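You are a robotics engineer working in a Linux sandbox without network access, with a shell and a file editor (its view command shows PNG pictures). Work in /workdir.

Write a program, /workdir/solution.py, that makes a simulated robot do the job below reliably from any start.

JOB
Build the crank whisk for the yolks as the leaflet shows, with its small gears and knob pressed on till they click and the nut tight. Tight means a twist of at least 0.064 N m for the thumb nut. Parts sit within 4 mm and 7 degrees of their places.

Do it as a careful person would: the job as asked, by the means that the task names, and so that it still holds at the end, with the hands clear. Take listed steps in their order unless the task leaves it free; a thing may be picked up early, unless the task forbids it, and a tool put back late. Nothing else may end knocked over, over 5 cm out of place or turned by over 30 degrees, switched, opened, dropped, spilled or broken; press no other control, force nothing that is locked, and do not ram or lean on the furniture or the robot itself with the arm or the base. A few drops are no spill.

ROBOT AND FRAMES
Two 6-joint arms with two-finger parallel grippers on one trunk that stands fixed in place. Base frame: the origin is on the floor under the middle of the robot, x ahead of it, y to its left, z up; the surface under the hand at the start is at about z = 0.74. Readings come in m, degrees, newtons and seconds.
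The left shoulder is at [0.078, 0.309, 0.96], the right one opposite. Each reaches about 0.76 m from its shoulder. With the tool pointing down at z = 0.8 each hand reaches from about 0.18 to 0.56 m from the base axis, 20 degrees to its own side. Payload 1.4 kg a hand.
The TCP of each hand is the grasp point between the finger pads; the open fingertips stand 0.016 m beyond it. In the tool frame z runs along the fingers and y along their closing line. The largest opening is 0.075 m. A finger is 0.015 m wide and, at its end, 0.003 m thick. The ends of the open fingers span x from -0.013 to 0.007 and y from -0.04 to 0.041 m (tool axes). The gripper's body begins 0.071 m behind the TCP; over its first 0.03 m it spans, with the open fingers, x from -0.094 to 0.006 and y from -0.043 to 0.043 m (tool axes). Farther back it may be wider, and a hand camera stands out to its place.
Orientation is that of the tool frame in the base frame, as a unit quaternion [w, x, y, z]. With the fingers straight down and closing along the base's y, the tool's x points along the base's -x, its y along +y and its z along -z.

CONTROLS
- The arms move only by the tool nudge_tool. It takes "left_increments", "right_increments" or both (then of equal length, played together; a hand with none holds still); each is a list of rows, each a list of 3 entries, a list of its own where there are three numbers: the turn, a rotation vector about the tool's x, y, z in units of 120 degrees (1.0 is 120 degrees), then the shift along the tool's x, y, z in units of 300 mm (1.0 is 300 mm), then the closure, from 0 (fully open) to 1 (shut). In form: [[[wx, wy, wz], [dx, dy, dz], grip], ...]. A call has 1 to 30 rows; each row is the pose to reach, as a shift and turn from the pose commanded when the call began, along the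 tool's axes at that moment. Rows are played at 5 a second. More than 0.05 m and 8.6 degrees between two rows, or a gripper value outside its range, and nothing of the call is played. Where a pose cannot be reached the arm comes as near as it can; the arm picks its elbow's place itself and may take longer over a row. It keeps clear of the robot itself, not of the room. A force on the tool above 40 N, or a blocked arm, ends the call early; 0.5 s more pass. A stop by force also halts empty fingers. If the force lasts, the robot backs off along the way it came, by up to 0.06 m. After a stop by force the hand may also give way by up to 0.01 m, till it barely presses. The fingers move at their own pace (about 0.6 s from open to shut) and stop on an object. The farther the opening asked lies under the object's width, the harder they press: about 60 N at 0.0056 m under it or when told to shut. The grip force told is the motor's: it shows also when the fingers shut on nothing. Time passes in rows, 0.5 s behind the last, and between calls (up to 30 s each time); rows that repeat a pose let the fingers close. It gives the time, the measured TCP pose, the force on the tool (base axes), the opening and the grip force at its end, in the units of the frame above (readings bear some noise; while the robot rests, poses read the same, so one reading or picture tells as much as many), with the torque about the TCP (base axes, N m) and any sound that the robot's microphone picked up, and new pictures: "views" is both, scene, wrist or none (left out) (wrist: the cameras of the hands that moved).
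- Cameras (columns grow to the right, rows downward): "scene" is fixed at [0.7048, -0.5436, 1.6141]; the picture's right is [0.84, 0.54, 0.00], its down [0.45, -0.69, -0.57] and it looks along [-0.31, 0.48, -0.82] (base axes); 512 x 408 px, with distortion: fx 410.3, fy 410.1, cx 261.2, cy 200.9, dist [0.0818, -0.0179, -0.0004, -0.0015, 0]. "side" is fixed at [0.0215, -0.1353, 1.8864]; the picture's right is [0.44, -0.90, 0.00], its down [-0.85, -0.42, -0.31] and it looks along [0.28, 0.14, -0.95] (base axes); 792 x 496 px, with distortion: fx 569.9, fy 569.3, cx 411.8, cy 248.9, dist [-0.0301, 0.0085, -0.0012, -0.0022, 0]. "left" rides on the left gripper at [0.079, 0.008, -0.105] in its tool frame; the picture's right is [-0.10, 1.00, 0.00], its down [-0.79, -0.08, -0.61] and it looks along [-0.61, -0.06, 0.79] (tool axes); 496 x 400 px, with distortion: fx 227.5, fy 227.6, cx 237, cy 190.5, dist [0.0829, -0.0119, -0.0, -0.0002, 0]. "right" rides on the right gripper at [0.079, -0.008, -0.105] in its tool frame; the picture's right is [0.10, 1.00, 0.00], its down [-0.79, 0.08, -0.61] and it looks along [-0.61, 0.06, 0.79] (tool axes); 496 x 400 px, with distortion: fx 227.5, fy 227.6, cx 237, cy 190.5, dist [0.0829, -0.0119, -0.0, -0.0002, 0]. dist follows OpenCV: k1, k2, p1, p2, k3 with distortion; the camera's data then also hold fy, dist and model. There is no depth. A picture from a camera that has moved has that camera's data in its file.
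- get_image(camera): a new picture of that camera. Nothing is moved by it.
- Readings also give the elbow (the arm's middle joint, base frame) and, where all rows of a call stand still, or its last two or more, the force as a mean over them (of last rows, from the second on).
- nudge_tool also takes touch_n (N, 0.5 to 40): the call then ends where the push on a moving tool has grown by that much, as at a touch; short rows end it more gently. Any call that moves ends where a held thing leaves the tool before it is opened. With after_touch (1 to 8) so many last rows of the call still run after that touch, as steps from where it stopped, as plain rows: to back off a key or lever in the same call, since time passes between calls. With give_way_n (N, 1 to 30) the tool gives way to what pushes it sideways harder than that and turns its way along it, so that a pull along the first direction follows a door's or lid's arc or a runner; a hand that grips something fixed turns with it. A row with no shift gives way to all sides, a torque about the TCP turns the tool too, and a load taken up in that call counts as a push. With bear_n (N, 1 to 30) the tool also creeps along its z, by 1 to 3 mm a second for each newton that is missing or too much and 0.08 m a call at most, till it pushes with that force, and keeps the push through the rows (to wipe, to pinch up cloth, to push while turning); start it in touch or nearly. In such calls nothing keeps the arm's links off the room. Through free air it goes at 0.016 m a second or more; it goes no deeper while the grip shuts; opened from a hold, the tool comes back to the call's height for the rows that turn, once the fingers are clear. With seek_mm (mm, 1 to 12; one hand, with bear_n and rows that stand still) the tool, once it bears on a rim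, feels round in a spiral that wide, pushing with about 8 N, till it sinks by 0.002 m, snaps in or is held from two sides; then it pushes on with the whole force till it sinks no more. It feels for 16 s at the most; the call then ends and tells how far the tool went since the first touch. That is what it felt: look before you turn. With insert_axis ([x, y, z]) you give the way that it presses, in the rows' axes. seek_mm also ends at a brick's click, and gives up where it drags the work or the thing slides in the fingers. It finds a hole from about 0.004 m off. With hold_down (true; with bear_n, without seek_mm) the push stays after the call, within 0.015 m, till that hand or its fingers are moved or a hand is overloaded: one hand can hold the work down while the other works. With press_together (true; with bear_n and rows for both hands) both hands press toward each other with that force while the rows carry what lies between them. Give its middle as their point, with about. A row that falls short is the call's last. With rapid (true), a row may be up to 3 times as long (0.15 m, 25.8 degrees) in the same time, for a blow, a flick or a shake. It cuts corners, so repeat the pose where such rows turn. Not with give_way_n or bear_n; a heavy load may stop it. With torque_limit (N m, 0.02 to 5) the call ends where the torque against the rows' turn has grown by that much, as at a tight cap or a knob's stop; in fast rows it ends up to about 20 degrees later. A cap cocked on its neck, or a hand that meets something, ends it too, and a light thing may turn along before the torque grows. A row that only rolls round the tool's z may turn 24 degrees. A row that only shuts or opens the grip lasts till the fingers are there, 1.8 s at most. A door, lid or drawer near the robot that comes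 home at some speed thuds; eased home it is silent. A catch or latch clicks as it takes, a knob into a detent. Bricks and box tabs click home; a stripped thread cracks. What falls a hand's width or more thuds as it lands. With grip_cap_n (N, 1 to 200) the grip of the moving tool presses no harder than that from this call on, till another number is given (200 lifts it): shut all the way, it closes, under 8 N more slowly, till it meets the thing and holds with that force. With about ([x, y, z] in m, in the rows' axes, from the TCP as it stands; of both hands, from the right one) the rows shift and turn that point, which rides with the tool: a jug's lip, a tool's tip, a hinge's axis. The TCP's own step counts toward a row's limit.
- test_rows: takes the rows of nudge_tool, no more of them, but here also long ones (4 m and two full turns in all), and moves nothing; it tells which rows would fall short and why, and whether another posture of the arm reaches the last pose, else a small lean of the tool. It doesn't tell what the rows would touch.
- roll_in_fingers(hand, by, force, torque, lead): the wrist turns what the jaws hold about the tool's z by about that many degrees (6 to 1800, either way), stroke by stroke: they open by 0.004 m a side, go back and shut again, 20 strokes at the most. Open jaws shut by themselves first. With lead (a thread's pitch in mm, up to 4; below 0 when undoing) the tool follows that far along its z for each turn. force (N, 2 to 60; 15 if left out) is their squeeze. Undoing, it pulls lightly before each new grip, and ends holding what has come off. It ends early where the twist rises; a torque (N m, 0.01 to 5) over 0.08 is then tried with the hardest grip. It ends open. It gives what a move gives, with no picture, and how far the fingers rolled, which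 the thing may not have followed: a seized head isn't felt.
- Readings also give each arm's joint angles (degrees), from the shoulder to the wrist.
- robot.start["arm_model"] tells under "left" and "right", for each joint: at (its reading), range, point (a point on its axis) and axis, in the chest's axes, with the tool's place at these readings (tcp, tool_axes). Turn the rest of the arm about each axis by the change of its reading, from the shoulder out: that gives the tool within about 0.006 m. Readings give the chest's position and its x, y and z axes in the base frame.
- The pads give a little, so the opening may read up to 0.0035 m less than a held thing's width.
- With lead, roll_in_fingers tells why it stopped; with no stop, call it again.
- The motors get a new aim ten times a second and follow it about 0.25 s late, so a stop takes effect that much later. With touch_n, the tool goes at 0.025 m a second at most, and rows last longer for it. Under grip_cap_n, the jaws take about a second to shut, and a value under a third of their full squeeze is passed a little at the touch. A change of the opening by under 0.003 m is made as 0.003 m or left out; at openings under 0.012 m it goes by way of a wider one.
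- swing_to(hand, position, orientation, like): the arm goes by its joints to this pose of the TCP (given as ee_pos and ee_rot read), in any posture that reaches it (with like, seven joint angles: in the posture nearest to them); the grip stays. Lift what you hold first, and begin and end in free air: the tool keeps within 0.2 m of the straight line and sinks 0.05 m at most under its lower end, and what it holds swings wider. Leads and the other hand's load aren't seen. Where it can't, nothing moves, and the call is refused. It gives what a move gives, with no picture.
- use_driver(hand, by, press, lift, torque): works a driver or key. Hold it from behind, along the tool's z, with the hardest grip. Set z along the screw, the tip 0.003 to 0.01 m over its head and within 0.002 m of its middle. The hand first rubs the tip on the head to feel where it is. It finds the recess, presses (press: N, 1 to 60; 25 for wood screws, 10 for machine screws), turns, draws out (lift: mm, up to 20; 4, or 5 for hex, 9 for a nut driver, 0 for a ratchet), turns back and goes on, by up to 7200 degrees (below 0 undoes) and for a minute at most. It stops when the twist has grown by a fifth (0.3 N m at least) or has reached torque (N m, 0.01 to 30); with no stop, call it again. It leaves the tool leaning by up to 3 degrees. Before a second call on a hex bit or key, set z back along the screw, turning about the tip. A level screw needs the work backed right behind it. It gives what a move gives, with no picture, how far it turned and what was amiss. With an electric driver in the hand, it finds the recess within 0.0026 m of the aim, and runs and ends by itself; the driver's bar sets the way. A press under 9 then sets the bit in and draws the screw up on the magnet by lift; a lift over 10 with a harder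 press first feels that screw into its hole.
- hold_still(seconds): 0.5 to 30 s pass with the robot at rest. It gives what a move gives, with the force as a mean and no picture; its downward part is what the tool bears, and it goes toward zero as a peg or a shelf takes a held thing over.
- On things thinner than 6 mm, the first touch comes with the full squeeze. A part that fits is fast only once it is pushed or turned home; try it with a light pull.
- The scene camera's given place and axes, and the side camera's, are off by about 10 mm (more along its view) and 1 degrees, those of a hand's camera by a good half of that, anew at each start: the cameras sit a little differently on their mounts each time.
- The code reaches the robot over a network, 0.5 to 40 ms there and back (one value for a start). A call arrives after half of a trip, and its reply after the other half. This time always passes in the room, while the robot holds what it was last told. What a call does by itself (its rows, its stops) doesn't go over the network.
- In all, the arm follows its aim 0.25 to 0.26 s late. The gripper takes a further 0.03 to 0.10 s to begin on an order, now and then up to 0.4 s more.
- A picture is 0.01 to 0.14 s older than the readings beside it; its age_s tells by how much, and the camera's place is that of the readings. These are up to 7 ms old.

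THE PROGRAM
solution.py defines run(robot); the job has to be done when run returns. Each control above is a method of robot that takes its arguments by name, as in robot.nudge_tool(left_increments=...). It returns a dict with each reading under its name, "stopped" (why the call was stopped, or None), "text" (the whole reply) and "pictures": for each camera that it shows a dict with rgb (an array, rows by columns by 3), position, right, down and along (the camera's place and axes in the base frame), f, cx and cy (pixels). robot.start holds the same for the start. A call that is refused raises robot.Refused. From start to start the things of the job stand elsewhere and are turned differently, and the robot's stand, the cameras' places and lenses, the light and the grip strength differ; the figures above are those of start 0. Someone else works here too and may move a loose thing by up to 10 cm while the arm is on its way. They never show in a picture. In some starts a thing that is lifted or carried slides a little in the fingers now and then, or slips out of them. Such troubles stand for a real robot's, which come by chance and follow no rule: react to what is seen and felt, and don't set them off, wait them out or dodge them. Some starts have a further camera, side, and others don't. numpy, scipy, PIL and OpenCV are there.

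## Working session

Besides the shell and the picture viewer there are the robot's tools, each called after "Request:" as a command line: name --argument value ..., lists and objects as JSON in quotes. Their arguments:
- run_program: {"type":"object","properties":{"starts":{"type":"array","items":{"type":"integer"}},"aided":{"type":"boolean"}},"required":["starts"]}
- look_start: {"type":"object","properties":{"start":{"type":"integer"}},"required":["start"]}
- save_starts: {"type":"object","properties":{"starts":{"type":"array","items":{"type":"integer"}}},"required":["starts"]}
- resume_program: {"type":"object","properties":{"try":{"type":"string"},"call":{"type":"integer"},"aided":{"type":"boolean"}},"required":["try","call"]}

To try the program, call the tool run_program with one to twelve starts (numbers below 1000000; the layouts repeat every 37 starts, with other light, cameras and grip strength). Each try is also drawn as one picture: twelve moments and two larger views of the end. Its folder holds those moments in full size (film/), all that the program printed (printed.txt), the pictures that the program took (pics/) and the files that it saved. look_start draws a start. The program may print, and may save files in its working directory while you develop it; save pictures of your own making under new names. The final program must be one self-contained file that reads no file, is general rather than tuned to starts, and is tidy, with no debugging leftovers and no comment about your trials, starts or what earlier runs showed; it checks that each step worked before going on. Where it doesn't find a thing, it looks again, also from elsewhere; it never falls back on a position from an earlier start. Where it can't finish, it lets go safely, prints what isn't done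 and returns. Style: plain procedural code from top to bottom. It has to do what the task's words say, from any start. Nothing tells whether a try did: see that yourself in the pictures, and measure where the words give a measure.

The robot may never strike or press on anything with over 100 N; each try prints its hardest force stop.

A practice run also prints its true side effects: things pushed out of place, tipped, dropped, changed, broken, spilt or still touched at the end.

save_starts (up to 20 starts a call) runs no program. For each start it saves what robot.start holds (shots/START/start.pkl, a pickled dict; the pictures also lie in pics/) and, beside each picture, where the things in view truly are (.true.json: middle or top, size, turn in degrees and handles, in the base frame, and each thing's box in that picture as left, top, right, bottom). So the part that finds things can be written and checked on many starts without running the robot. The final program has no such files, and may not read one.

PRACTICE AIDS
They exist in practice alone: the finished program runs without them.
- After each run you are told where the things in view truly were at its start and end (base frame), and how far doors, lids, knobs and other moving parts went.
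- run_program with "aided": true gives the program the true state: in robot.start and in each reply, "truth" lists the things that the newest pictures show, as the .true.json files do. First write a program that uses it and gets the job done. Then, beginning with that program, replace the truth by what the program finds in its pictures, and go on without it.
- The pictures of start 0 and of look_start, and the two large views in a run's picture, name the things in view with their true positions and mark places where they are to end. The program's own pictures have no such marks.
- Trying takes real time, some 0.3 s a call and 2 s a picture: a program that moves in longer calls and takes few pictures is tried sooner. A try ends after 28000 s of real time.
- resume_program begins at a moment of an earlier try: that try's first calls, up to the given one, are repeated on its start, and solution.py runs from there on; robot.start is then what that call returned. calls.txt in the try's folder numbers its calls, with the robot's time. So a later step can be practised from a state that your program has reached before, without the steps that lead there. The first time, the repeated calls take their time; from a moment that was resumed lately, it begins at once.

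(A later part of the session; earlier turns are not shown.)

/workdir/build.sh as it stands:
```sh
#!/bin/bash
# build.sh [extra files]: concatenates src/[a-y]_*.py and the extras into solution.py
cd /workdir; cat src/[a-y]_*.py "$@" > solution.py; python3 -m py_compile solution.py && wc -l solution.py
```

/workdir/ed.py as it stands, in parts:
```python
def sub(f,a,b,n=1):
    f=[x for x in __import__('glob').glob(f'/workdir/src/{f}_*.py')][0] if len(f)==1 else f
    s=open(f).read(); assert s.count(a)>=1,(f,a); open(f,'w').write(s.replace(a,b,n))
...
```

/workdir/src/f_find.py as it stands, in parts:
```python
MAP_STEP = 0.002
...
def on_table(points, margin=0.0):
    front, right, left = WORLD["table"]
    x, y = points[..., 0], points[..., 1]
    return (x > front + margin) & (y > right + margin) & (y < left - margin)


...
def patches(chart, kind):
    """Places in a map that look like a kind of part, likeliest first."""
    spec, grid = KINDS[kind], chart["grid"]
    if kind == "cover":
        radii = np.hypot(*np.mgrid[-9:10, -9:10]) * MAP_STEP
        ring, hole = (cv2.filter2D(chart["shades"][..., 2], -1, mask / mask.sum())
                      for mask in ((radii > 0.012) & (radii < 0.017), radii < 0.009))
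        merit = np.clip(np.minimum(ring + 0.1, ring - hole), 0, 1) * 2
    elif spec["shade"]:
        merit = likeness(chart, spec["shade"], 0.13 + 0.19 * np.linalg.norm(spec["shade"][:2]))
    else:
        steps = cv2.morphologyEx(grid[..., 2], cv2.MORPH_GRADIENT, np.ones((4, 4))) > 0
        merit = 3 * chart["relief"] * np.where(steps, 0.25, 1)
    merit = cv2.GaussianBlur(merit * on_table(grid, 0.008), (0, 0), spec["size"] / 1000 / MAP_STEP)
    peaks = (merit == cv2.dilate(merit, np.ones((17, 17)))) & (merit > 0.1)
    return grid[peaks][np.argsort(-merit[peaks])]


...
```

```bash
cd /workdir && cat src/j_seat.py src/k_fit.py
```

```text
def in_mm(x, y, z, yaw=0.0):
    return frame(yaw_turn(yaw), np.array([x, y, z]) / 1000)


def built(kind=None):
    """The parts that are in their seats; these alone have a level, the height at which they belong."""
    return [thing for thing in WORLD["things"] if "level" in thing and kind in (None, thing["kind"])]


def move_whisk(base, pose):
    """Note that one part of the whisk stands in a new pose, and all the others with it."""
    change = pose @ inverse(base["pose"])
    for thing in [base] + built("knob") if base["kind"] == "crank" else built():
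        thing["pose"] = pose if thing is base else change @ thing["pose"]


def sight_base(base, views):
    """Fit a part of the whisk anew, and correct each camera's place by it. Returns how well it shows."""
    solids, covers = SHAPES[base["kind"]], covers_near(base["pose"][:3, 3], base)
    before = base["pose"]  #dev
    upright = frame(yaw_turn(heading(base["pose"][:2, 0])), np.r_[base["pose"][:2, 3], base["level"]])
    move_whisk(base, track_pose(solids, upright, views, [2.5, 2.5, 0.05, 0.02, 0.02, 3], covers))
    shifts = []  #dev
    for view in views:
        seen = apparent_pose(solids, base["pose"], view, 1.2, 0.8, covers)
        view["camera"] = base["pose"] @ inverse(seen) @ view["camera"]
        shifts.append((1000 * (seen - base["pose"])[:3, 3]).round(1).tolist())  #dev
    note("  base", base["kind"], shown(base["kind"], base["pose"], views, covers), (twist_between(before, base["pose"]) * np.r_[[1000] * 3, [57.3] * 3])[[0, 1, 5]], shifts)  #dev
    return shown(base["kind"], base["pose"], views, covers)


def fit_hold(hand, views, doubt):
    """Fit how a hand holds its part; doubt is how many mm it may have slid. Returns how well it shows."""
    arm, back = ARMS[hand], inverse(tool(hand))
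    kind, hold = arm["held"]["kind"], arm["hold"]
    solids = SHAPES[kind]
    covers = [(shape, back @ pose) for shape, pose in covers_near(tool(hand)[:3, 3], arm["held"])]
    for view in views:
        edge_field(view)
    views = [dict(view, camera=back @ view["camera"]) for view in views]
    for _ in range(2 if doubt > 1 else 0):
        hold = hunt_pose(solids, hold, views, [doubt, 0.6, doubt, 1.5, 2 * doubt, 1.5], covers, 0.01 * UP)
        if KINDS[kind]["repeat"] < 360:
            hold = search_pose(solids, hold @ frame(spins(kind)), views, np.zeros((1, 3)), 0.0)[0][1]
    hold = track_pose(solids, hold, views, [1.5, 1.2, 1.5, 2, 3, 2], covers, 0.01 * UP)
    score = shown(kind, hold, views, covers)
    note("  hold", kind, score, twist_between(arm["hold"], hold) * np.r_[[1000] * 3, [57.3] * 3])  #dev
    arm["hold"], arm["held"]["pose"] = hold, tool(hand) @ hold
    return score


def seat_goal(hand, base, seat):
    """The tool pose that brings the held part home; a round part keeps its present turn."""
    arm = ARMS[hand]
    pose = base["pose"] @ seat
    if HANDLING[arm["held"]["kind"]]["round"]:
        pose = pose @ frame(yaw_turn(heading((inverse(pose) @ tool(hand) @ arm["hold"])[:2, 0])))
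    return pose @ inverse(arm["hold"])


def seat_error(thing, base, seat):
    """How far a part is from its seat: aside and above in mm, tilted and turned in degrees."""
    M = inverse(base["pose"] @ seat) @ thing["pose"]
    turned = 0.0 if HANDLING[thing["kind"]]["round"] else heading(M[:2, 0])
    return np.array([1000 * np.linalg.norm(M[:2, 3]), 1000 * M[2, 3], angle_between(M[:3, 2], UP), turned])


def sight_seat(hand, base, doubt):
    """Measure the whisk and the held part with both cameras. Returns how well each shows."""
    arm, watcher = ARMS[hand], OTHER[hand]
    thing = arm["held"]
    thing["pose"] = tool(hand) @ arm["hold"]
    distance = np.linalg.norm((tool(hand) - tool(watcher) @ camera_mount(watcher))[:3, 3])
    views = [look_past(hand), look_past(watcher, distance + 0.012)]
    scores = sight_base(base, views), fit_hold(hand, views, doubt)
    snap("seat " + thing["kind"], views, [(thing["kind"], thing["pose"]), (base["kind"], base["pose"])], thing["pose"][:3, 3] + UP * 0.005, 0.16 if thing["kind"] in ("lid", "cover") else 0.09)  #dev
    return scores


def find_whisk():
    """Search the table for the whisk where it no longer shows in its place. Returns how far it has moved."""
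    main = (built("lid") or built("bowl"))[0]
    kind, spot = main["kind"], spot_of(main["kind"], main["pose"])
    cells = table_cells(0.03)
    views = sweep(cells[np.linalg.norm((cells - spot)[:, :2], axis=1) < 0.18] * (1, 1, 0) + spot * UP)
    views = sorted(views, key=lambda view: np.linalg.norm(view["camera"][:3, 3] - spot))
    poses = [shifted(frame(yaw_turn(yaw), main["pose"][:3, 3]), d) for d in shift_grid(0.1, 0.04)
             for yaw in heading(main["pose"][:2, 0]) + np.arange(-40, 41, 10)]
    ranked = search_pose(SHAPES[kind], poses, views[:4], shift_grid(0.03, 0.004), 2.0)
    poses = [hunt_pose(SHAPES[kind], pose, views, [3, 3, 0.5, 0.3, 0.3, 8]) for _, pose in ranked[:5]] + [main["pose"]]
    move_whisk(main, max(poses, key=lambda pose: support(SHAPES[kind], pose, views)))
    note("find whisk", 1000 * (spot_of(kind, main["pose"]) - spot))  #dev
    sight_base(main, close_views(main))
    return np.linalg.norm(spot_of(kind, main["pose"]) - spot)


def watch(hand, goal, seat_pose):
    """Bring the other hand's camera to see the held part enter its seat, from the side."""
    arm = ARMS[hand]
    thing, spec = arm["held"], HANDLING[arm["held"]["kind"]]
    near = shifted(goal, UP * (spec["entry"] + 4) / 1000)
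    points = skin_points(thing["kind"], near @ arm["hold"], 80)
    points = np.r_[points[np.argsort(points[:, 2])[:50]], [seat_pose[:3, 3] + UP * spec["entry"] / 1000] * 15]
    beside = [joints_for(hand, pose) for pose in (near, goal, shifted(goal, UP * (spec["rise"] / 1000 + 0.02)))]
    distance = 0.14 + 0.45 * np.ptp(SKINS[thing["kind"]], axis=0).max()
    peer([OTHER[hand]], points, distance, 30, near @ camera_mount(hand), thing, beside)


def line_up(hand, base, seat):
    """Carry the held part to just over its seat, with the other hand's camera watching."""
    arm = ARMS[hand]
    kind = arm["held"]["kind"]
    rise, entry = HANDLING[kind]["rise"] / 1000, HANDLING[kind]["entry"] / 1000 + 0.004
    goal = carry_goal(hand, base["pose"] @ seat, rise)[1]
    go_to(hand, shifted(goal, UP * rise))
    watch(hand, goal, base["pose"] @ seat)
    hold = arm["hold"]
    base_shown, part_shown = sight_seat(hand, base, 2.5)
    if part_shown < 0.7:
        arm["hold"] = hold
        base_shown, part_shown = sight_seat(hand, base, 6)
    if part_shown < 0.5:
        raise Trouble(f"the {kind} does not sit right in the fingers")
    if base_shown < 0.4:
        raise Lost("the whisk is not where it was")
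    goal = seat_goal(hand, base, seat)
    postures = joints_for(hand, np.array([goal, shifted(goal, UP * entry)]))
    note("  room", joint_margin(postures), 1000 * hand_room(goal[None], hand_balls(arm["gap"]), obstacles()), carry_goal(hand, base["pose"] @ seat, rise)[0])  #dev
    if joint_margin(postures).min() < 0.5 or hand_room(goal[None], hand_balls(arm["gap"]), obstacles())[0] < -0.0025:
        raise Trouble(f"the {kind} cannot be brought home as it is held")
    if arms_apart(hand, postures).min() < 0.005:
        watch(hand, goal, base["pose"] @ seat)
    settle(hand, shifted(goal, UP * rise), 0.0015)
    if not lower(hand, goal, np.arange(entry, rise, 0.025)[::-1]):
        raise Trouble(f"something is in the way of the {kind}")


def aim(hand, base, seat):
    """Hold the part exactly over its seat, by sight."""
    arm = ARMS[hand]
    entry = UP * (HANDLING[arm["held"]["kind"]]["entry"] + 4) / 1000
    for _ in range(3):
        goal = shifted(seat_goal(hand, base, seat), entry)
        settle(hand, goal, 0.001)
        meant = goal @ arm["hold"], base["pose"]
        sight_seat(hand, base, 1)
        change = twist_between(meant[0], goal @ arm["hold"]) - twist_between(meant[1], base["pose"])
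        note("  change", change * np.r_[[1000] * 3, [57.3] * 3])  #dev
        if np.linalg.norm(change[:2]) < 0.001 and np.linalg.norm(change[3:5]) < 0.02:
            break
    settle(hand, shifted(seat_goal(hand, base, seat), entry))


def push_lead(hand, q, point, force):
    """How far the motors must aim beyond a posture to push down at a point with some force."""
    return -force * jacobian(hand, q, point)[2] / STIFFNESS


def press(hand, poses, point, force):
    """Pass some tool poses while the push at a point of the tool goes over to a new force."""
    arm = ARMS[hand]
    postures = joints_for(hand, np.array(poses))
    aims = np.array([q + arm["sag"] + load_lead(hand, q) + push_lead(hand, q, place(pose, point), force)
                     for q, pose in zip(postures, poses)])
    ramp = np.linspace(arm["aim"], aims[0], max(3, row_count(hand, arm["aim"], aims[0], 0.012)) + 1)[1:]
    return play_rows(hand, np.r_[ramp, aims], [arm["grip"]] * (len(ramp) + len(aims)))


def sink(hand, goal, height, rest):
    """Lower the tool in short steps from a height over a pose, till it is at rest or sticks. Returns its height."""
    target = height
    while height > rest + 0.002 and target > max(height - 0.008, rest - 0.005):
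        target -= 0.004
        if move(hand, shifted(goal, UP * target), 0.002, free=False)["stopped"]:
            raise Trouble(f"the {hand} hand was stopped: {WORLD['reply']['stopped']}")
        height = tool(hand)[2, 3] - goal[2, 3]
    note("  sink", 1000 * target, 1000 * height, 1000 * (tool(hand) - goal)[:2, 3])  #dev
    return height


def insert(hand, base, seat, spread):
    """Lower the held part into its seat. Where it meets the rim, it is tried round about, spread far off;
    where it jams, it is rocked. Returns how many mm it stays too high."""
    arm, goal = ARMS[hand], seat_goal(hand, base, seat)
    spec, foot = HANDLING[arm["held"]["kind"]], arm["hold"][:3, 3]
    entry, rest = spec["entry"] / 1000, spec["rest"] / 1000
    height = sink(hand, goal, entry + 0.004, rest)
    for angle in (0, 120, 240, 60, 180, 300):
        if height < entry - 0.003:
            break
        aside = shifted(goal, yaw_turn(angle) @ (spread, 0, 0))
        settle(hand, shifted(aside, UP * (height + 0.003)), 0.001)
        height = sink(hand, aside, height + 0.003, max(rest, entry - 0.008))
        if height < entry - 0.003:
            goal = aside
            height = sink(hand, goal, height, rest)
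    for force in (3, 4, 6):
        if height > rest + 0.002:
            ring = [shifted(goal, yaw_turn(angle) @ (0.001 * force, 0, height)) for angle in range(0, 720, 60)]
            press(hand, ring + [shifted(goal, UP * height)] * 2, foot, force)
            height = sink(hand, goal, tool(hand)[2, 3] - goal[2, 3], rest)
    press(hand, [shifted(goal, UP * max(min(height, rest + 0.01), rest))], foot, 3)
    press(hand, [shifted(goal, UP * (tool(hand) - goal)[2, 3])], foot, 0.5)
    sight_seat(hand, base, 1)
    note("insert", "error", seat_error(arm["held"], base, seat))  #dev
    return seat_error(arm["held"], base, seat)[1] - spec["rest"]


def click_home(hand, point):
    """Push down ever harder at a point of the tool, till a click is heard."""
    here = tool(hand)
    for force in (8, 13, 17, 21, 25, 29, 33, 36):
        if WORLD["clicked"] or press(hand, [here] * 2, point, force)["stopped"]:
            break
        note("  press", force, 1000 * (tool(hand) - here)[:3, 3])  #dev
        if np.linalg.norm((tool(hand) - here)[:2, 3]) > 0.012:
            break
    press(hand, [here], point, 0)


def tip_poses(point):
    """Tool poses, more or less upright, with the tips of the shut fingers at a point."""
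    turns = np.array([tool_turn(yaw, lean) for lean in (0, 10, 20, 35) for yaw in range(0, 360, 15)])
    return frame(turns, point - turns @ TIP)


def handiest(goals, *but):
    """The hand and the index of the tool pose that is best reached with shut fingers, the more upright the better."""
    costs = np.array([pose_costs(hand, goals, 0.0, 0.03, obstacles(*but)) for hand in SIDE]) + 40 * (1 + goals[:, 2, 2])
    if np.isinf(costs).all():
        raise Trouble("no finger can reach the place to push")
    hand, index = np.unravel_index(costs.argmin(), costs.shape)
    return list(SIDE)[hand], index


def tamp(thing):
    """Press a part home from above, with the tips of shut fingers."""
    goals = tip_poses(place(thing["pose"], UP * SKINS[thing["kind"]][:, 2].max()))
    hand, best = handiest(goals, thing)
    set_grip(hand, 1.0)
    go_to(hand, shifted(goals[best], UP * 0.03))
    settle(hand, shifted(goals[best], UP * 0.005))
    lower(hand, goals[best], (0, -0.002), 0.002)
    click_home(hand, TIP)
    lift(hand, 0.04)


def twist_of(kind):
    """How many degrees the crank stands turned on the lid, or the lid on the bowl, from the way it belongs."""
    bowl, lid, crank = (built(name)[0] for name in ("bowl", "lid", "crank"))
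    views = close_views(lid, 45)
    sight_base(lid, views)
    if kind == "crank":
        for _ in range(2):
            sight_base(crank, views)
        note("crank twist", heading((inverse(lid["pose"]) @ crank["pose"])[:2, 0]) - CRANK_TURN, nut_truth(True))  #dev
        snap("crank twist", views, [("crank", crank["pose"]), ("lid", lid["pose"])])  #dev
        return heading((inverse(lid["pose"]) @ crank["pose"])[:2, 0]) - CRANK_TURN
    views, covers = close_views(bowl, 15), covers_near(bowl["pose"][:3, 3], bowl)
    bowl["pose"] = track_pose(SHAPES["bowl"], bowl["pose"], views, [1.5, 1.5, 0.5, 0.02, 0.02, 6], covers)
    note("lid twist", heading((inverse(bowl["pose"]) @ lid["pose"])[:2, 0]), shown("bowl", bowl["pose"], views, covers), nut_truth(True))  #dev
    snap("twist", views, [("bowl", bowl["pose"]), ("lid", lid["pose"])])  #dev
    return heading((inverse(bowl["pose"]) @ lid["pose"])[:2, 0])


def square(kind, levers, half_width):
    """Push the crank or the lid back where it has crept round, with shut fingers. levers are places along its x,
    just under the top of a handle of some half width."""
    bowl, thing = built("bowl")[0], built(kind)[0]
    reach, short = abs(levers[0][0]), 0.0
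    for pushes in range(4):
        twist = twist_of(kind)
        if abs(twist) < 3 + pushes:
            return
        if pushes:
            short = short + twist if short * twist >= 0 else 0.0
        squared = thing["pose"] @ frame(yaw_turn(-twist))
        way = -np.sign(twist * levers[0][0]) * squared[:3, 1]
        ends = np.concatenate([tip_poses(place(squared, lever)) for lever in levers])
        balls = hand_balls(0.0)
        for M in ends:
            centres = place(M, balls[:, :3]) - place(M, TIP)
            M[:3, 3] -= way * (half_width + (centres @ way + balls[:, 3])[centres[:, 2] < 0.0105].max())
        begins = shifted(ends, -way * (0.008 + 1.05 * reach * np.radians(abs(twist))))
        hand, best = handiest(begins)
        set_grip(hand, 1.0)
        go_to(hand, shifted(begins[best], UP * 0.03))
        if lower(hand, begins[best], (0.015, 0)):
            move(hand, shifted(ends[best], way * min(0.001 + reach * np.radians(abs(short)), 0.008)), 0.001, free=False)
            move(hand, between(ends[best], begins[best], 0.5), 0.002, free=False)
            unmoved = bowl["pose"]
            move_whisk(thing, squared)
            bowl["pose"] = unmoved
        lift(hand, 0.04)
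    raise Trouble(f"the {kind} stands turned")


def spun(pose, axis, degrees, drop=0.0):
    """A pose turned clockwise about an upright axis, and lowered."""
    R = yaw_turn(-degrees)
    return frame(R, axis - R @ axis - UP * drop) @ pose


def free_arc(hand, pose, axis):
    """How many degrees back and on the tool can turn about an upright axis."""
    ends = []
    for way in (-1, 1):
        poses = np.array([spun(pose, axis, way * angle, drop) for angle in range(5, 200, 5) for drop in (0, 0.007)])
        q = joints_for(hand, poses)
        free = (joint_margin(q) > 3) & (body_room(hand, q) > 0) & (ball_room(*arm_balls(hand, q), obstacles(), 0.01) > 0.005)
        ends.append(way * 5 * (np.cumprod(free).sum() // 2))
    return ends


def twist_felt(hand):
    """The torque against a clockwise turn, as a mean over some readings."""
    twists = []
    for _ in range(4):
        take_readings(WORLD["robot"].hold_still(seconds=0.5), hand)
        twists.append(ARMS[hand]["twist"])
    return np.mean(twists)


def tighten(hand, start, axis, angle, drop):
    """Bear down hard, so that the lid keeps still, and twist on a little. Returns the torque felt."""
    foot = ARMS[hand]["hold"][:3, 3]
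    press(hand, [spun(start, axis, angle - 0.5, drop)] * 2, foot, 2.5 * NUT_PUSH)
    for more in (0.5, 1, 1.5, 2):
        press(hand, [spun(start, axis, angle + more, drop)], foot, 2.5 * NUT_PUSH)
        twist = twist_felt(hand)
        note("  tighten", angle + more, twist, WORLD["reply"][hand + "_force"], nut_truth())  #dev
        if twist > NUT_TWIST:
            break
    press(hand, [spun(start, axis, angle, drop)], foot, 2.5 * NUT_PUSH)
    return twist


def screw_down(hand):
    """Turn the held nut stroke by stroke, pushing down to keep the whisk still, till it is tight."""
    arm = ARMS[hand]
    foot = arm["hold"][:3, 3]
    park(OTHER[hand])
    start = tool(hand)
    axis = place(start, foot) * (1, 1, 0)
    first, last = free_arc(hand, start, axis)
    if last - first < 40:
        raise Trouble("there is no room to turn the nut")
    angle, turned, stops, tight = 0.0, 0.0, 0, False
    while not tight and turned < THREAD + 1080:
        drop = PITCH * min(turned, THREAD) / 360
        if angle > last - 4:
            press(hand, [spun(start, axis, angle, drop)], foot, 0)
            set_grip(hand, grip_for(opening("nut")))
            back = [spun(start, axis, a, drop) for a in np.r_[angle:first:-6, first]]
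            drive(hand, joints_for(hand, np.array(back)), free=False)
            settle(hand, back[-1], 0.0008)
            shut_on(hand, HANDLING["nut"]["width"] / 1000)
            angle = first
            if not still_held(hand):
                raise Trouble("the nut is no longer on its stud")
            press(hand, [back[-1]], foot, NUT_PUSH)
        elif stops or not turned:
            press(hand, [spun(start, axis, angle, drop)], foot, NUT_PUSH)
        step = np.clip((THREAD - 30 - turned) / 24, 1, 6)
        turns = step * np.arange(1, 1 + np.clip((last - angle + 2) // step, 1, 24))
        poses = np.array([spun(start, axis, angle + t, PITCH * min(turned + t, THREAD) / 360) for t in turns])
        way = joints_for(hand, poses)
        push = np.array([push_lead(hand, q, place(M, foot), NUT_PUSH) for q, M in zip(way, poses)])
        stopped = drive(hand, way, push, free=False, rest=0, torque_limit=0.1)["stopped"]
        gained = wrap(heading(spun(start, axis, angle)[:2, 1]) - heading(tool(hand)[:2, 1]) - 60) + 60 if stopped else turns[-1]
        note("  turn", round(turned), round(angle), round(angle + gained), arm["twist"], round(1000 * (tool(hand) - start)[2, 3], 1), stopped, nut_truth())  #dev
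        angle, turned, stops = angle + gained, turned + gained, (stops + 1) * bool(stopped)
        if stopped:
            tight = tighten(hand, start, axis, angle, PITCH * min(turned, THREAD) / 360) > NUT_TWIST - 0.025 * (stops - 1)
    press(hand, [spun(start, axis, angle - 0.5, PITCH * min(turned, THREAD) / 360)], foot, 0)
    return tight
```

```bash
cd /workdir && cat src/m_job.py src/zdev.py; cat t.py; cat ev.py
```

```text
# The leaflet's steps: each part, the part that bears it, and its seat on that one.
STEPS = [("beater", "bowl", in_mm(*at, 7)) for at in SOCKETS] + [("lid", "bowl", in_mm(0, 0, 78))] \
    + [("small gear", "lid", in_mm(*at, 15.5)) for at in SOCKETS] \
    + [("drive gear", "lid", in_mm(*POST, 15)), ("cover", "lid", in_mm(0, 0, 15)),
       ("crank", "lid", in_mm(*POST, 51.5, CRANK_TURN)), ("nut", "lid", in_mm(*POST, 67.5)),
       ("knob", "crank", in_mm(58.1, 0, 3.3))]
CLICKING = ("small gear", "knob")


def stand_bowl():
    """Find the bowl, and move it if it is not in a good place for the work. Beaters that stand in it ride along."""
    for _ in range(6):
        bowl = loose("bowl")
        views = inspect(bowl)
        if views:
            plan = plan_bowl(bowl) if not bowl.get("shifts") and WORLD["failures"] < 5 else None
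            if plan is None:
                bowl["level"] = level_at(bowl["pose"][None, :3, 3])[0]
                for beater, (_, _, seat) in zip(built("beater"), STEPS):
                    beater.update(pose=bowl["pose"] @ seat, level=bowl["level"] + seat[2, 3])
                return
            hand, grasp, pose = plan
            if room_for(bowl, pose):
                pick(hand, bowl, grasp, views)
                put(hand, pose)
                bowl["shifts"] = 1
    raise Trouble("the bowl is not to be seen")


def give_up_place():
    """Count the bowl as loose again if it is still open and has got too far away to turn the nut in. True if so."""
    bowl = built("bowl")[0]
    post = place(bowl["pose"], np.r_[POST, 0] / 1000)
    if built("lid") or min(reach_of(hand, post) for hand in SIDE) < 0.445:
        return False
    for beater in built("beater"):
        beater["pose"] = shifted(beater["pose"], -UP)
    del bowl["level"]
    bowl["shifts"] = 0
    return True


def seen_seated(thing, base, seat):
    """Whether close pictures show a part in its seat; it is looked at from new sides while they don't."""
    kind, solids = thing["kind"], SHAPES[thing["kind"]]
    for _ in range(3):
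        views = close_views(thing, 35)
        sight_base(base, views)
        covers = covers_near(thing["pose"][:3, 3], thing)
        pose = hunt_pose(solids, thing["pose"], views, [1, 1, 1.5, 2, 2, 3], covers)
        pose = fit_pose(solids, pose, views, [2, 2, 2, 2, 2, 5], covers, (3, 2, 1.5))
        error = seat_error(dict(thing, pose=pose), base, seat)
        note("check", kind, shown(kind, pose, views, covers), error)  #dev
        snap("check " + kind, views, [(kind, pose), (base["kind"], base["pose"])])  #dev
        if shown(kind, pose, views, covers) > 0.5:
            thing["pose"] = pose
            if (np.abs(error) < (3.5, 3, 7, 6)).all():
                return True
    return False


def fit_part(kind, bearer, seat):
    """One step of the leaflet."""
    if not built("bowl"):
        stand_bowl()
    base = built(bearer)[0]
    held = [hand for hand in SIDE if ARMS[hand]["held"] is not None]
    hand = held[0] if held else fetch(kind, base["pose"] @ seat)
    thing = ARMS[hand]["held"]
    line_up(hand, base, seat)
    checkpoint("over " + kind)  #dev
    WORLD["clicked"] = False
    for spread in (0.002, 0.0035):
        aim(hand, base, seat)
        if insert(hand, base, seat, spread) < 3:
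            break
    else:
        raise Trouble(f"the {kind} does not go into its seat")
    if kind in CLICKING and angle_between(tool(hand)[:3, 2], -UP) < 38:
        click_home(hand, ARMS[hand]["hold"][:3, 3])
    done = screw_down(hand) if kind == "nut" else True
    let_go(hand)
    thing["level"] = base["level"] + seat[2, 3]
    lift(hand, 0.04)
    seated = seen_seated(thing, base, seat)
    for _ in range(2):
        if kind in CLICKING and not WORLD["clicked"]:
            tamp(thing)
            seated = seen_seated(thing, base, seat)
    if not seated or not done or (kind in CLICKING and not WORLD["clicked"]):
        WORLD["undone"].append(f"the {kind} may not be home")


def back_off(hand):
    """Lift a hand clear of what it may touch. If it has lost a part, returns its kind and where that was."""
    arm, loss = ARMS[hand], None
    play_rows(hand, [arm["aim"]], [arm["grip"]])
    thing = arm["held"]
    if thing is not None and not still_held(hand):
        loss = thing["kind"], spot_of(thing["kind"], tool(hand) @ arm["hold"])
        let_go(hand)
        forget(thing)
    if posture_room(hand, arm["q"][None], other=False)[0] < 0.02:
        lift(hand, 0.05)
    return loss


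def recover(trouble):
    """Get the hands free and clear after a step has gone wrong, and look for what was lost."""
    losses = [back_off(hand) for hand in SIDE]
    if isinstance(trouble, Lost) and (find_whisk() < 0.02 or not give_up_place()):
        return
    for hand in SIDE:
        if ARMS[hand]["held"] is not None:
            put_aside(hand)
    for loss in filter(None, losses):
        seek(*loss)
    if "place" in WORLD:
        recheck(WORLD.pop("place"), 0.03, age=60)


def attempt(step, *arguments):
    """Do a step, recovering and trying again where it goes wrong. False if it cannot be done."""
    trouble = None
    for WORLD["failures"] in range(8):
        try:
            if trouble is not None:
                recover(trouble)
            step(*arguments)
            return True
        except Exception as error:
            trouble = error
            note("TROUBLE", error, [l.split(", in ")[-1] for l in traceback.format_exc().split("\n") if "File" in l])  #dev
            if not isinstance(error, Trouble): note("CRASH", traceback.format_exc())  #dev
    WORLD["undone"].append(str(trouble))
    return False


def finish():
    """Leave both hands empty and clear of the work."""
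    for hand in SIDE:
        for set_free in (put_aside, put_aside, put_here):
            try:
                back_off(hand)
                if ARMS[hand]["held"] is not None:
                    set_free(hand)
                park(hand)
                break
            except Exception as error:
                WORLD["undone"].append(str(error))


def run(robot):
    robot = Counted(robot)  #dev
    begin(robot)
    steps = list(STEPS)
    if attempt(survey):
        steps = steps[max(len(built()) - 1, 0):]  #dev
        while steps and attempt(fit_part, *steps[0]):
            steps.pop(0)
            checkpoint("before " + (steps[0][0] if steps else "end"))  #dev
    if steps:
        WORLD["undone"].append("not fitted: " + ", ".join(step[0] for step in steps))
    else:
        attempt(square, "crank", [(0.0581, 0, 0.026)], 0.0124)
        attempt(square, "lid", [(-0.118, 0, 0.014), (-0.1, 0, 0.014)], 0.0107)
    finish()
    for line in WORLD["undone"]:
        print("Not done:", line)
    judge()  #dev


# ---- dev helpers
import pickle, time, json, os, glob, traceback
np.set_printoptions(precision=2, suppress=True, linewidth=200, legacy='1.25')
DEV = dict(calls=0, n=0, t0=time.time())
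STD = ['time_s', 'chest position', 'chest axes'] + [h + '_' + k for h in SIDE for k in ('ee_pos', 'ee_rot', 'force', 'wrist_torque', 'finger_gap', 'finger_force', 'joint angles', 'elbow', 'mean force')]
class Counted:
    def __init__(s, r): s.r = r; s.start = r.start; s.Refused = r.Refused
    def __getattr__(s, k):
        f = getattr(s.r, k)
        def g(**a):
            DEV['calls'] += 1; r = f(**a); DEV['time'] = r.get('time_s', 0)
            if 'truth' in r: DEV['truth'] = r['truth']
            odd = [l for l in r['text'].split('\n') if l.split(':')[0] not in STD and 'joints allow' not in l and 'stops so far' not in l]
            if odd and k != 'get_image': note('  >', k[:5], ' | '.join(odd)[:400])
            return r
        return g
def note(*a):
    with open('log.txt', 'a') as f: print(f"[{DEV['calls']} {time.process_time():.0f}s]", *[round(float(x), 3) if isinstance(x, (float, np.floating)) else x for x in a], file=f)
def slim(V): return [{k: x for k, x in v.items() if k not in ('features', 'matches', 'fields', 'clear')} for v in V]
def keep_survey(V, misfit):
    note('survey', len(V), misfit); tr = WORLD['robot'].start.get('truth')
    if tr is None: return
    for t in WORLD['robot'].get_image(camera='scene')['truth']:
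        if not any(u['name'] == t['name'] and np.linalg.norm(np.subtract(u['centre'], t['centre'])) < .01 for u in tr): tr.append(t)
    pickle.dump((slim(V), tr, {h: (ARMS[h]['errors'], ARMS[h]['mount']) for h in SIDE}), open('survey.pkl', 'wb'))
def checkpoint(tag):
    W = {k: v for k, v in WORLD.items() if k not in ('robot', 'reply', 'trees')}
    pickle.dump((W, ARMS, DEV.get('time')), open(f"ck_{DEV['calls']}.pkl", 'wb')); note('CHECKPOINT', tag)
def restore(robot):
    """After resume_program: load the checkpoint named in /workdir/ck.txt (try call)."""
    if robot.start.get('time_s', 9) < 5: return False
    run, call = open('/workdir/ck.txt').read().split()
    W, A, T = pickle.load(open(f'/workdir/runs/{run}/ck_{call}.pkl', 'rb'))
    WORLD.update(W); ARMS.update(A); [t.setdefault('level', TABLE) for t in W['things'] if t.get('built')]; [a.setdefault('twist', 0) for a in A.values()]; DEV['calls'] = int(call); note('restored', run, call); return True
def virt(v, P, size, px=300, gamma=.75):
    eye = v['camera'][:3, 3]; d = unit(P - eye); r = unit(np.cross(d, UP)); dn = np.cross(d, r); a = (np.arange(px) - px / 2 + .5) * size / px
    uv = project(v, P + a[None, :, None] * r + a[:, None, None] * dn).astype(np.float32)
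    im = cv2.remap(v['rgb'], uv, None, cv2.INTER_CUBIC); im = (255 * (im / 255) ** gamma).astype(np.uint8)
    def to(Q):
        X = np.asarray(Q) - eye; X = X / (X @ d)[..., None] * np.linalg.norm(P - eye); return np.stack([X @ r, X @ dn], -1) * px / size + px / 2 - .5
    return im, to
def snap(tag, views, items, centre=None, size=None):
    """Save the views, with the edges of (kind, pose) items drawn in, and the data."""
    DEV['n'] += 1; name = f"s{DEV['calls']:04d}_{tag.replace(' ', '')}"; ims = []
    centre = spot_of(*items[0]) if centre is None else centre; size = size or max(.07, 1.3 * np.ptp(SKINS[items[0][0]], axis=0).max())
    for v in views:
        im, to = virt(v, centre, size); raw = im.copy()
        for (kind, pose), col in zip(items, [(255, 0, 255), (255, 255, 0), (0, 255, 0)]):
            P, _ = part_edges(SHAPES[kind], pose, v, [(SHAPES[k], M) for k, M in items if M is not pose]); P = P[sample(v['clear'], project(v, P)) > .99]
            for p in to(P): cv2.circle(im, tuple(int(c) for c in np.round(p * 8)), 6, col, -1, cv2.LINE_AA, 3)
        cv2.putText(im, name[1:] + ' ' + v['hand'][0], (3, 12), 0, .4, (255, 255, 0)); ims += [raw, im]
    cv2.imwrite(name + '.jpg', np.concatenate(ims, 1)[..., ::-1])
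    V = [dict({k: x for k, x in v.items() if k != 'fields'}, clear=v['clear'].astype(np.uint8), rgb=cv2.imencode('.png', v['rgb'])[1]) for v in views]
    import gzip; pickle.dump((V, items, WORLD['things'], WORLD['table'], DEV.get('truth')), gzip.open(name + '.pgz', 'wb', 1))
def weigh(hand, last):
    arm = ARMS[hand]; kind = arm['held']['kind']; u = load_lead(hand, last) / HANDLING[kind]['mass'] / FRICTION
    d = (last - arm['q'] + arm['sag'] + load_lead(hand, last)) / FRICTION
    with open('mass.txt', 'a') as f: print(DEV['calls'], kind, round(u @ d / (u @ u), 3), round(1 / np.linalg.norm(u), 3), np.degrees(last - arm['q']), np.degrees(arm['sag']), file=f)
def nut_truth(always=False):
    if not (DEV.get('nut') or always): return ''
    return [(t['name'][:7], t['yaw']) for t in WORLD['robot'].get_image(camera='scene').get('truth', []) if t['name'][:7] in ('thumb n', 'crank a', 'beating', 'gear li')]
def judge():
    """Truth of the finished whisk in the lid's frame."""
    tr = []
    for cam in ('scene', 'left', 'right'):
        for t in WORLD['robot'].get_image(camera=cam).get('truth', []):
            if not any(u['name'] == t['name'] and u['centre'] == t['centre'] for u in tr): tr.append(t)
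    B = [t for t in tr if t['name'] == 'beating bowl']
    if not B: return
    M = inverse(frame(yaw_turn(B[0]['yaw']), np.array(B[0]['centre']) - (0, 0, .044)))
    note('JUDGE', *[(t['name'].split()[-1][:5], *(1000 * place(M, t['centre'])).round().astype(int).tolist(), int(wrap(t['yaw'] - B[0]['yaw'])), t['tilt']) for t in tr if 'board' not in t['name'] and 'leaf' not in t['name'] and t is not B[0]])
DEV['nut'] = os.path.exists('/workdir/nut.txt')
_survey = survey
def survey():
    if not restore(WORLD['robot']): _survey(); checkpoint('survey')
from dev import *
from multiprocessing import Pool
NAME={'crank knob':'knob','thumb nut':'nut','small gear':'small gear'}
def ranks(chart,kind,true,w):
    spec,grid=KINDS[kind],chart['grid']
    m=likeness(chart, spec["shade"], 0.13 + 0.19 * np.linalg.norm(spec["shade"][:2]))*on_table(grid,0.004)
    s=spec['size']/2; m=cv2.GaussianBlur(m,(0,0),s)-w*cv2.GaussianBlur(m,(0,0),3*s)
    peaks=(m==cv2.dilate(m,np.ones((17,17))))&(m>0.03); o=np.argsort(-m[peaks]); P=grid[peaks][o]; v=m[peaks][o]
    hit=np.array([min(np.linalg.norm((p-t)[:2]) for t in true)<.02 for p in P])
    return f"{np.flatnonzero(hit)[:len(true)]} {v[hit][:len(true)].min() if hit.any() else 0:.2f}/{v[~hit].max() if (~hit).any() else 0:.2f}"
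def one(f):
    V,tr=load(f); find_room(V)
    W=pickle.load(open(min(glob.glob(f.replace('survey','ck_*')),key=lambda n:int(n.split('_')[-1][:-4])),'rb'))[0]
    WORLD['things']+=[t for t in W['things'] if t['kind'] in('bowl','lid','drive gear')]
    c=table_cells(.03); chart=table_map(V,c.min(0)[:2]-.03,c.max(0)[:2]+.03,.008); out=f[5:-11]
    for n,k in NAME.items():
        true=[np.array(t['centre']) for t in tr if t['name']==n]
        if true: out+=' | '+k[:3]+' '+' -> '.join(ranks(chart,k,true,w) for w in (0,1))
    return out
cv2.setNumThreads(1)
with Pool(2) as P: print('\n'.join(P.map(one,[f for f in sorted(glob.glob('runs/02[679]_start*/survey.pkl')) if glob.glob(f.replace('survey','ck_*'))])))
from dev import *
NAME={'beating bowl':'bowl','wire beater':'beater','gear lid':'lid','gear cover':'cover','crank arm':'crank','thumb nut':'nut','crank knob':'knob','beater board':'wooden board','gear board':'green board','whisk leaflet':'leaflet'}
def centre(t):
    S=SKINS[t['kind']]; return place(t['pose'],(S.min(0)+S.max(0))/2)
def one(f):
    V,tr=load(f); t0=time.time(); out=[]
    if '-c' in sys.argv: WORLD.update(pickle.load(open(min(glob.glob(f.replace('survey','ck_*')),key=lambda n:int(n.split('_')[-1][:-4])),'rb'))[0])
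    else:
        find_room(V); c=table_cells(.03); find_parts(V,c.min(0)[:2]-.03,c.max(0)[:2]+.03,.6,3)
    F={k:' '.join(v) for k,v in WORLD['fits'].items()}
    T=WORLD['things']; b=[t for t in T if t['kind']=='bowl'][0]; off=centre(b)-[t for t in tr if t['name']=='beating bowl'][0]['centre']; seen=set()
    for t in tr:
        k=NAME.get(t['name'],t['name']); c=[u for u in T if u['kind']==k]
        if not c: out.append(k+' MISSING'); continue
        u=min(c,key=lambda u:np.linalg.norm(centre(u)-t['centre'])); e=(centre(u)-t['centre']-off*(1,1,0))*1000; dt=angle_between(u['pose'][:3,2],UP)-t['tilt']
        dy=wrap(heading(u['pose'][:3,0])-t['yaw']) if k in('bowl','lid','cover','crank','wooden board') else 0
        if k=='leaflet': e=e*(0,1,0)
        if np.abs(e[:2]).max()>9 or abs(e[2])>2.5 or (abs(dt)>5 and k!='leaflet') or abs(dy)>4: out.append(f'{k} e={e.round()} dtilt={dt:.0f}({t["tilt"]}) dyaw={dy:.0f} s={u.get("trust",0):.2f}')
    pickle.dump((T,WORLD['table']),open(f.replace('survey','things'),'wb'))
    return f"{f[5:-11]} {time.time()-t0:.0f}s {np.round(WORLD['table'],2)} "+'; '.join(out)+('\n    '+' '.join(f'[{v}]' for k,v in F.items()).replace('0.','.').replace(', ',' ') if '-v' in sys.argv else '')
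if __name__=='__main__':
    from multiprocessing import Pool
    cv2.setNumThreads(1)
    fs=[f for p in sys.argv[1:] if p[0]!='-' for f in sorted(glob.glob(f'runs/{p}/survey.pkl'))]
    with Pool(2) as P:
        for r in P.imap(one,fs): print(r,flush=True)
```

```bash
cd /workdir && cat ed.py && python3 - <<'E'
from ed import *
sub('f','''    merit = cv2.GaussianBlur(merit * on_table(grid, 0.008), (0, 0), spec["size"] / 1000 / MAP_STEP)
''','''    small, blur = spec["size"] == 6, spec["size"] / 1000 / MAP_STEP
    merit = merit * on_table(grid, 0.004 if small else 0.008)
    merit = cv2.GaussianBlur(merit, (0, 0), blur) - small * cv2.GaussianBlur(merit, (0, 0), 3 * blur)
''')
E
./build.sh src/zdev.py; ls runs | tail -30; df -h /workdir | tail -1; ls nut.txt
```

```text
def sub(f,a,b,n=1):
    f=[x for x in __import__('glob').glob(f'/workdir/src/{f}_*.py')][0] if len(f)==1 else f
    s=open(f).read(); assert s.count(a)>=1,(f,a); open(f,'w').write(s.replace(a,b,n))
def fn(f,name,new):
    import re,glob
    f=glob.glob(f'/workdir/src/{f}_*.py')[0]; s=open(f).read()
    m=re.search(r'^def '+name+r'\(.*?(?=^\n\n^\S|\Z)',s,re.S|re.M); assert m,name
    open(f,'w').write(s[:m.start()]+new.strip('\n')+'\n'+s[m.end():])
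2706 solution.py
025_start4
025_start5
025_start6
025_start7
026_start2
026_start3
026_start6
026_start7
026_start8
026_start9
027_start10
027_start11
027_start12
027_start13
027_start14
027_start15
027_start16
027_start2
027_start7
028_start12
029_start16
029_start17
029_start18
029_start19
029_start20
029_start21
029_start22
029_start23
029_start24
029_start25
/dev/vda        252G  9.1G   73G  12% /ls: cannot access 'nut.txt': No such file or directory
```

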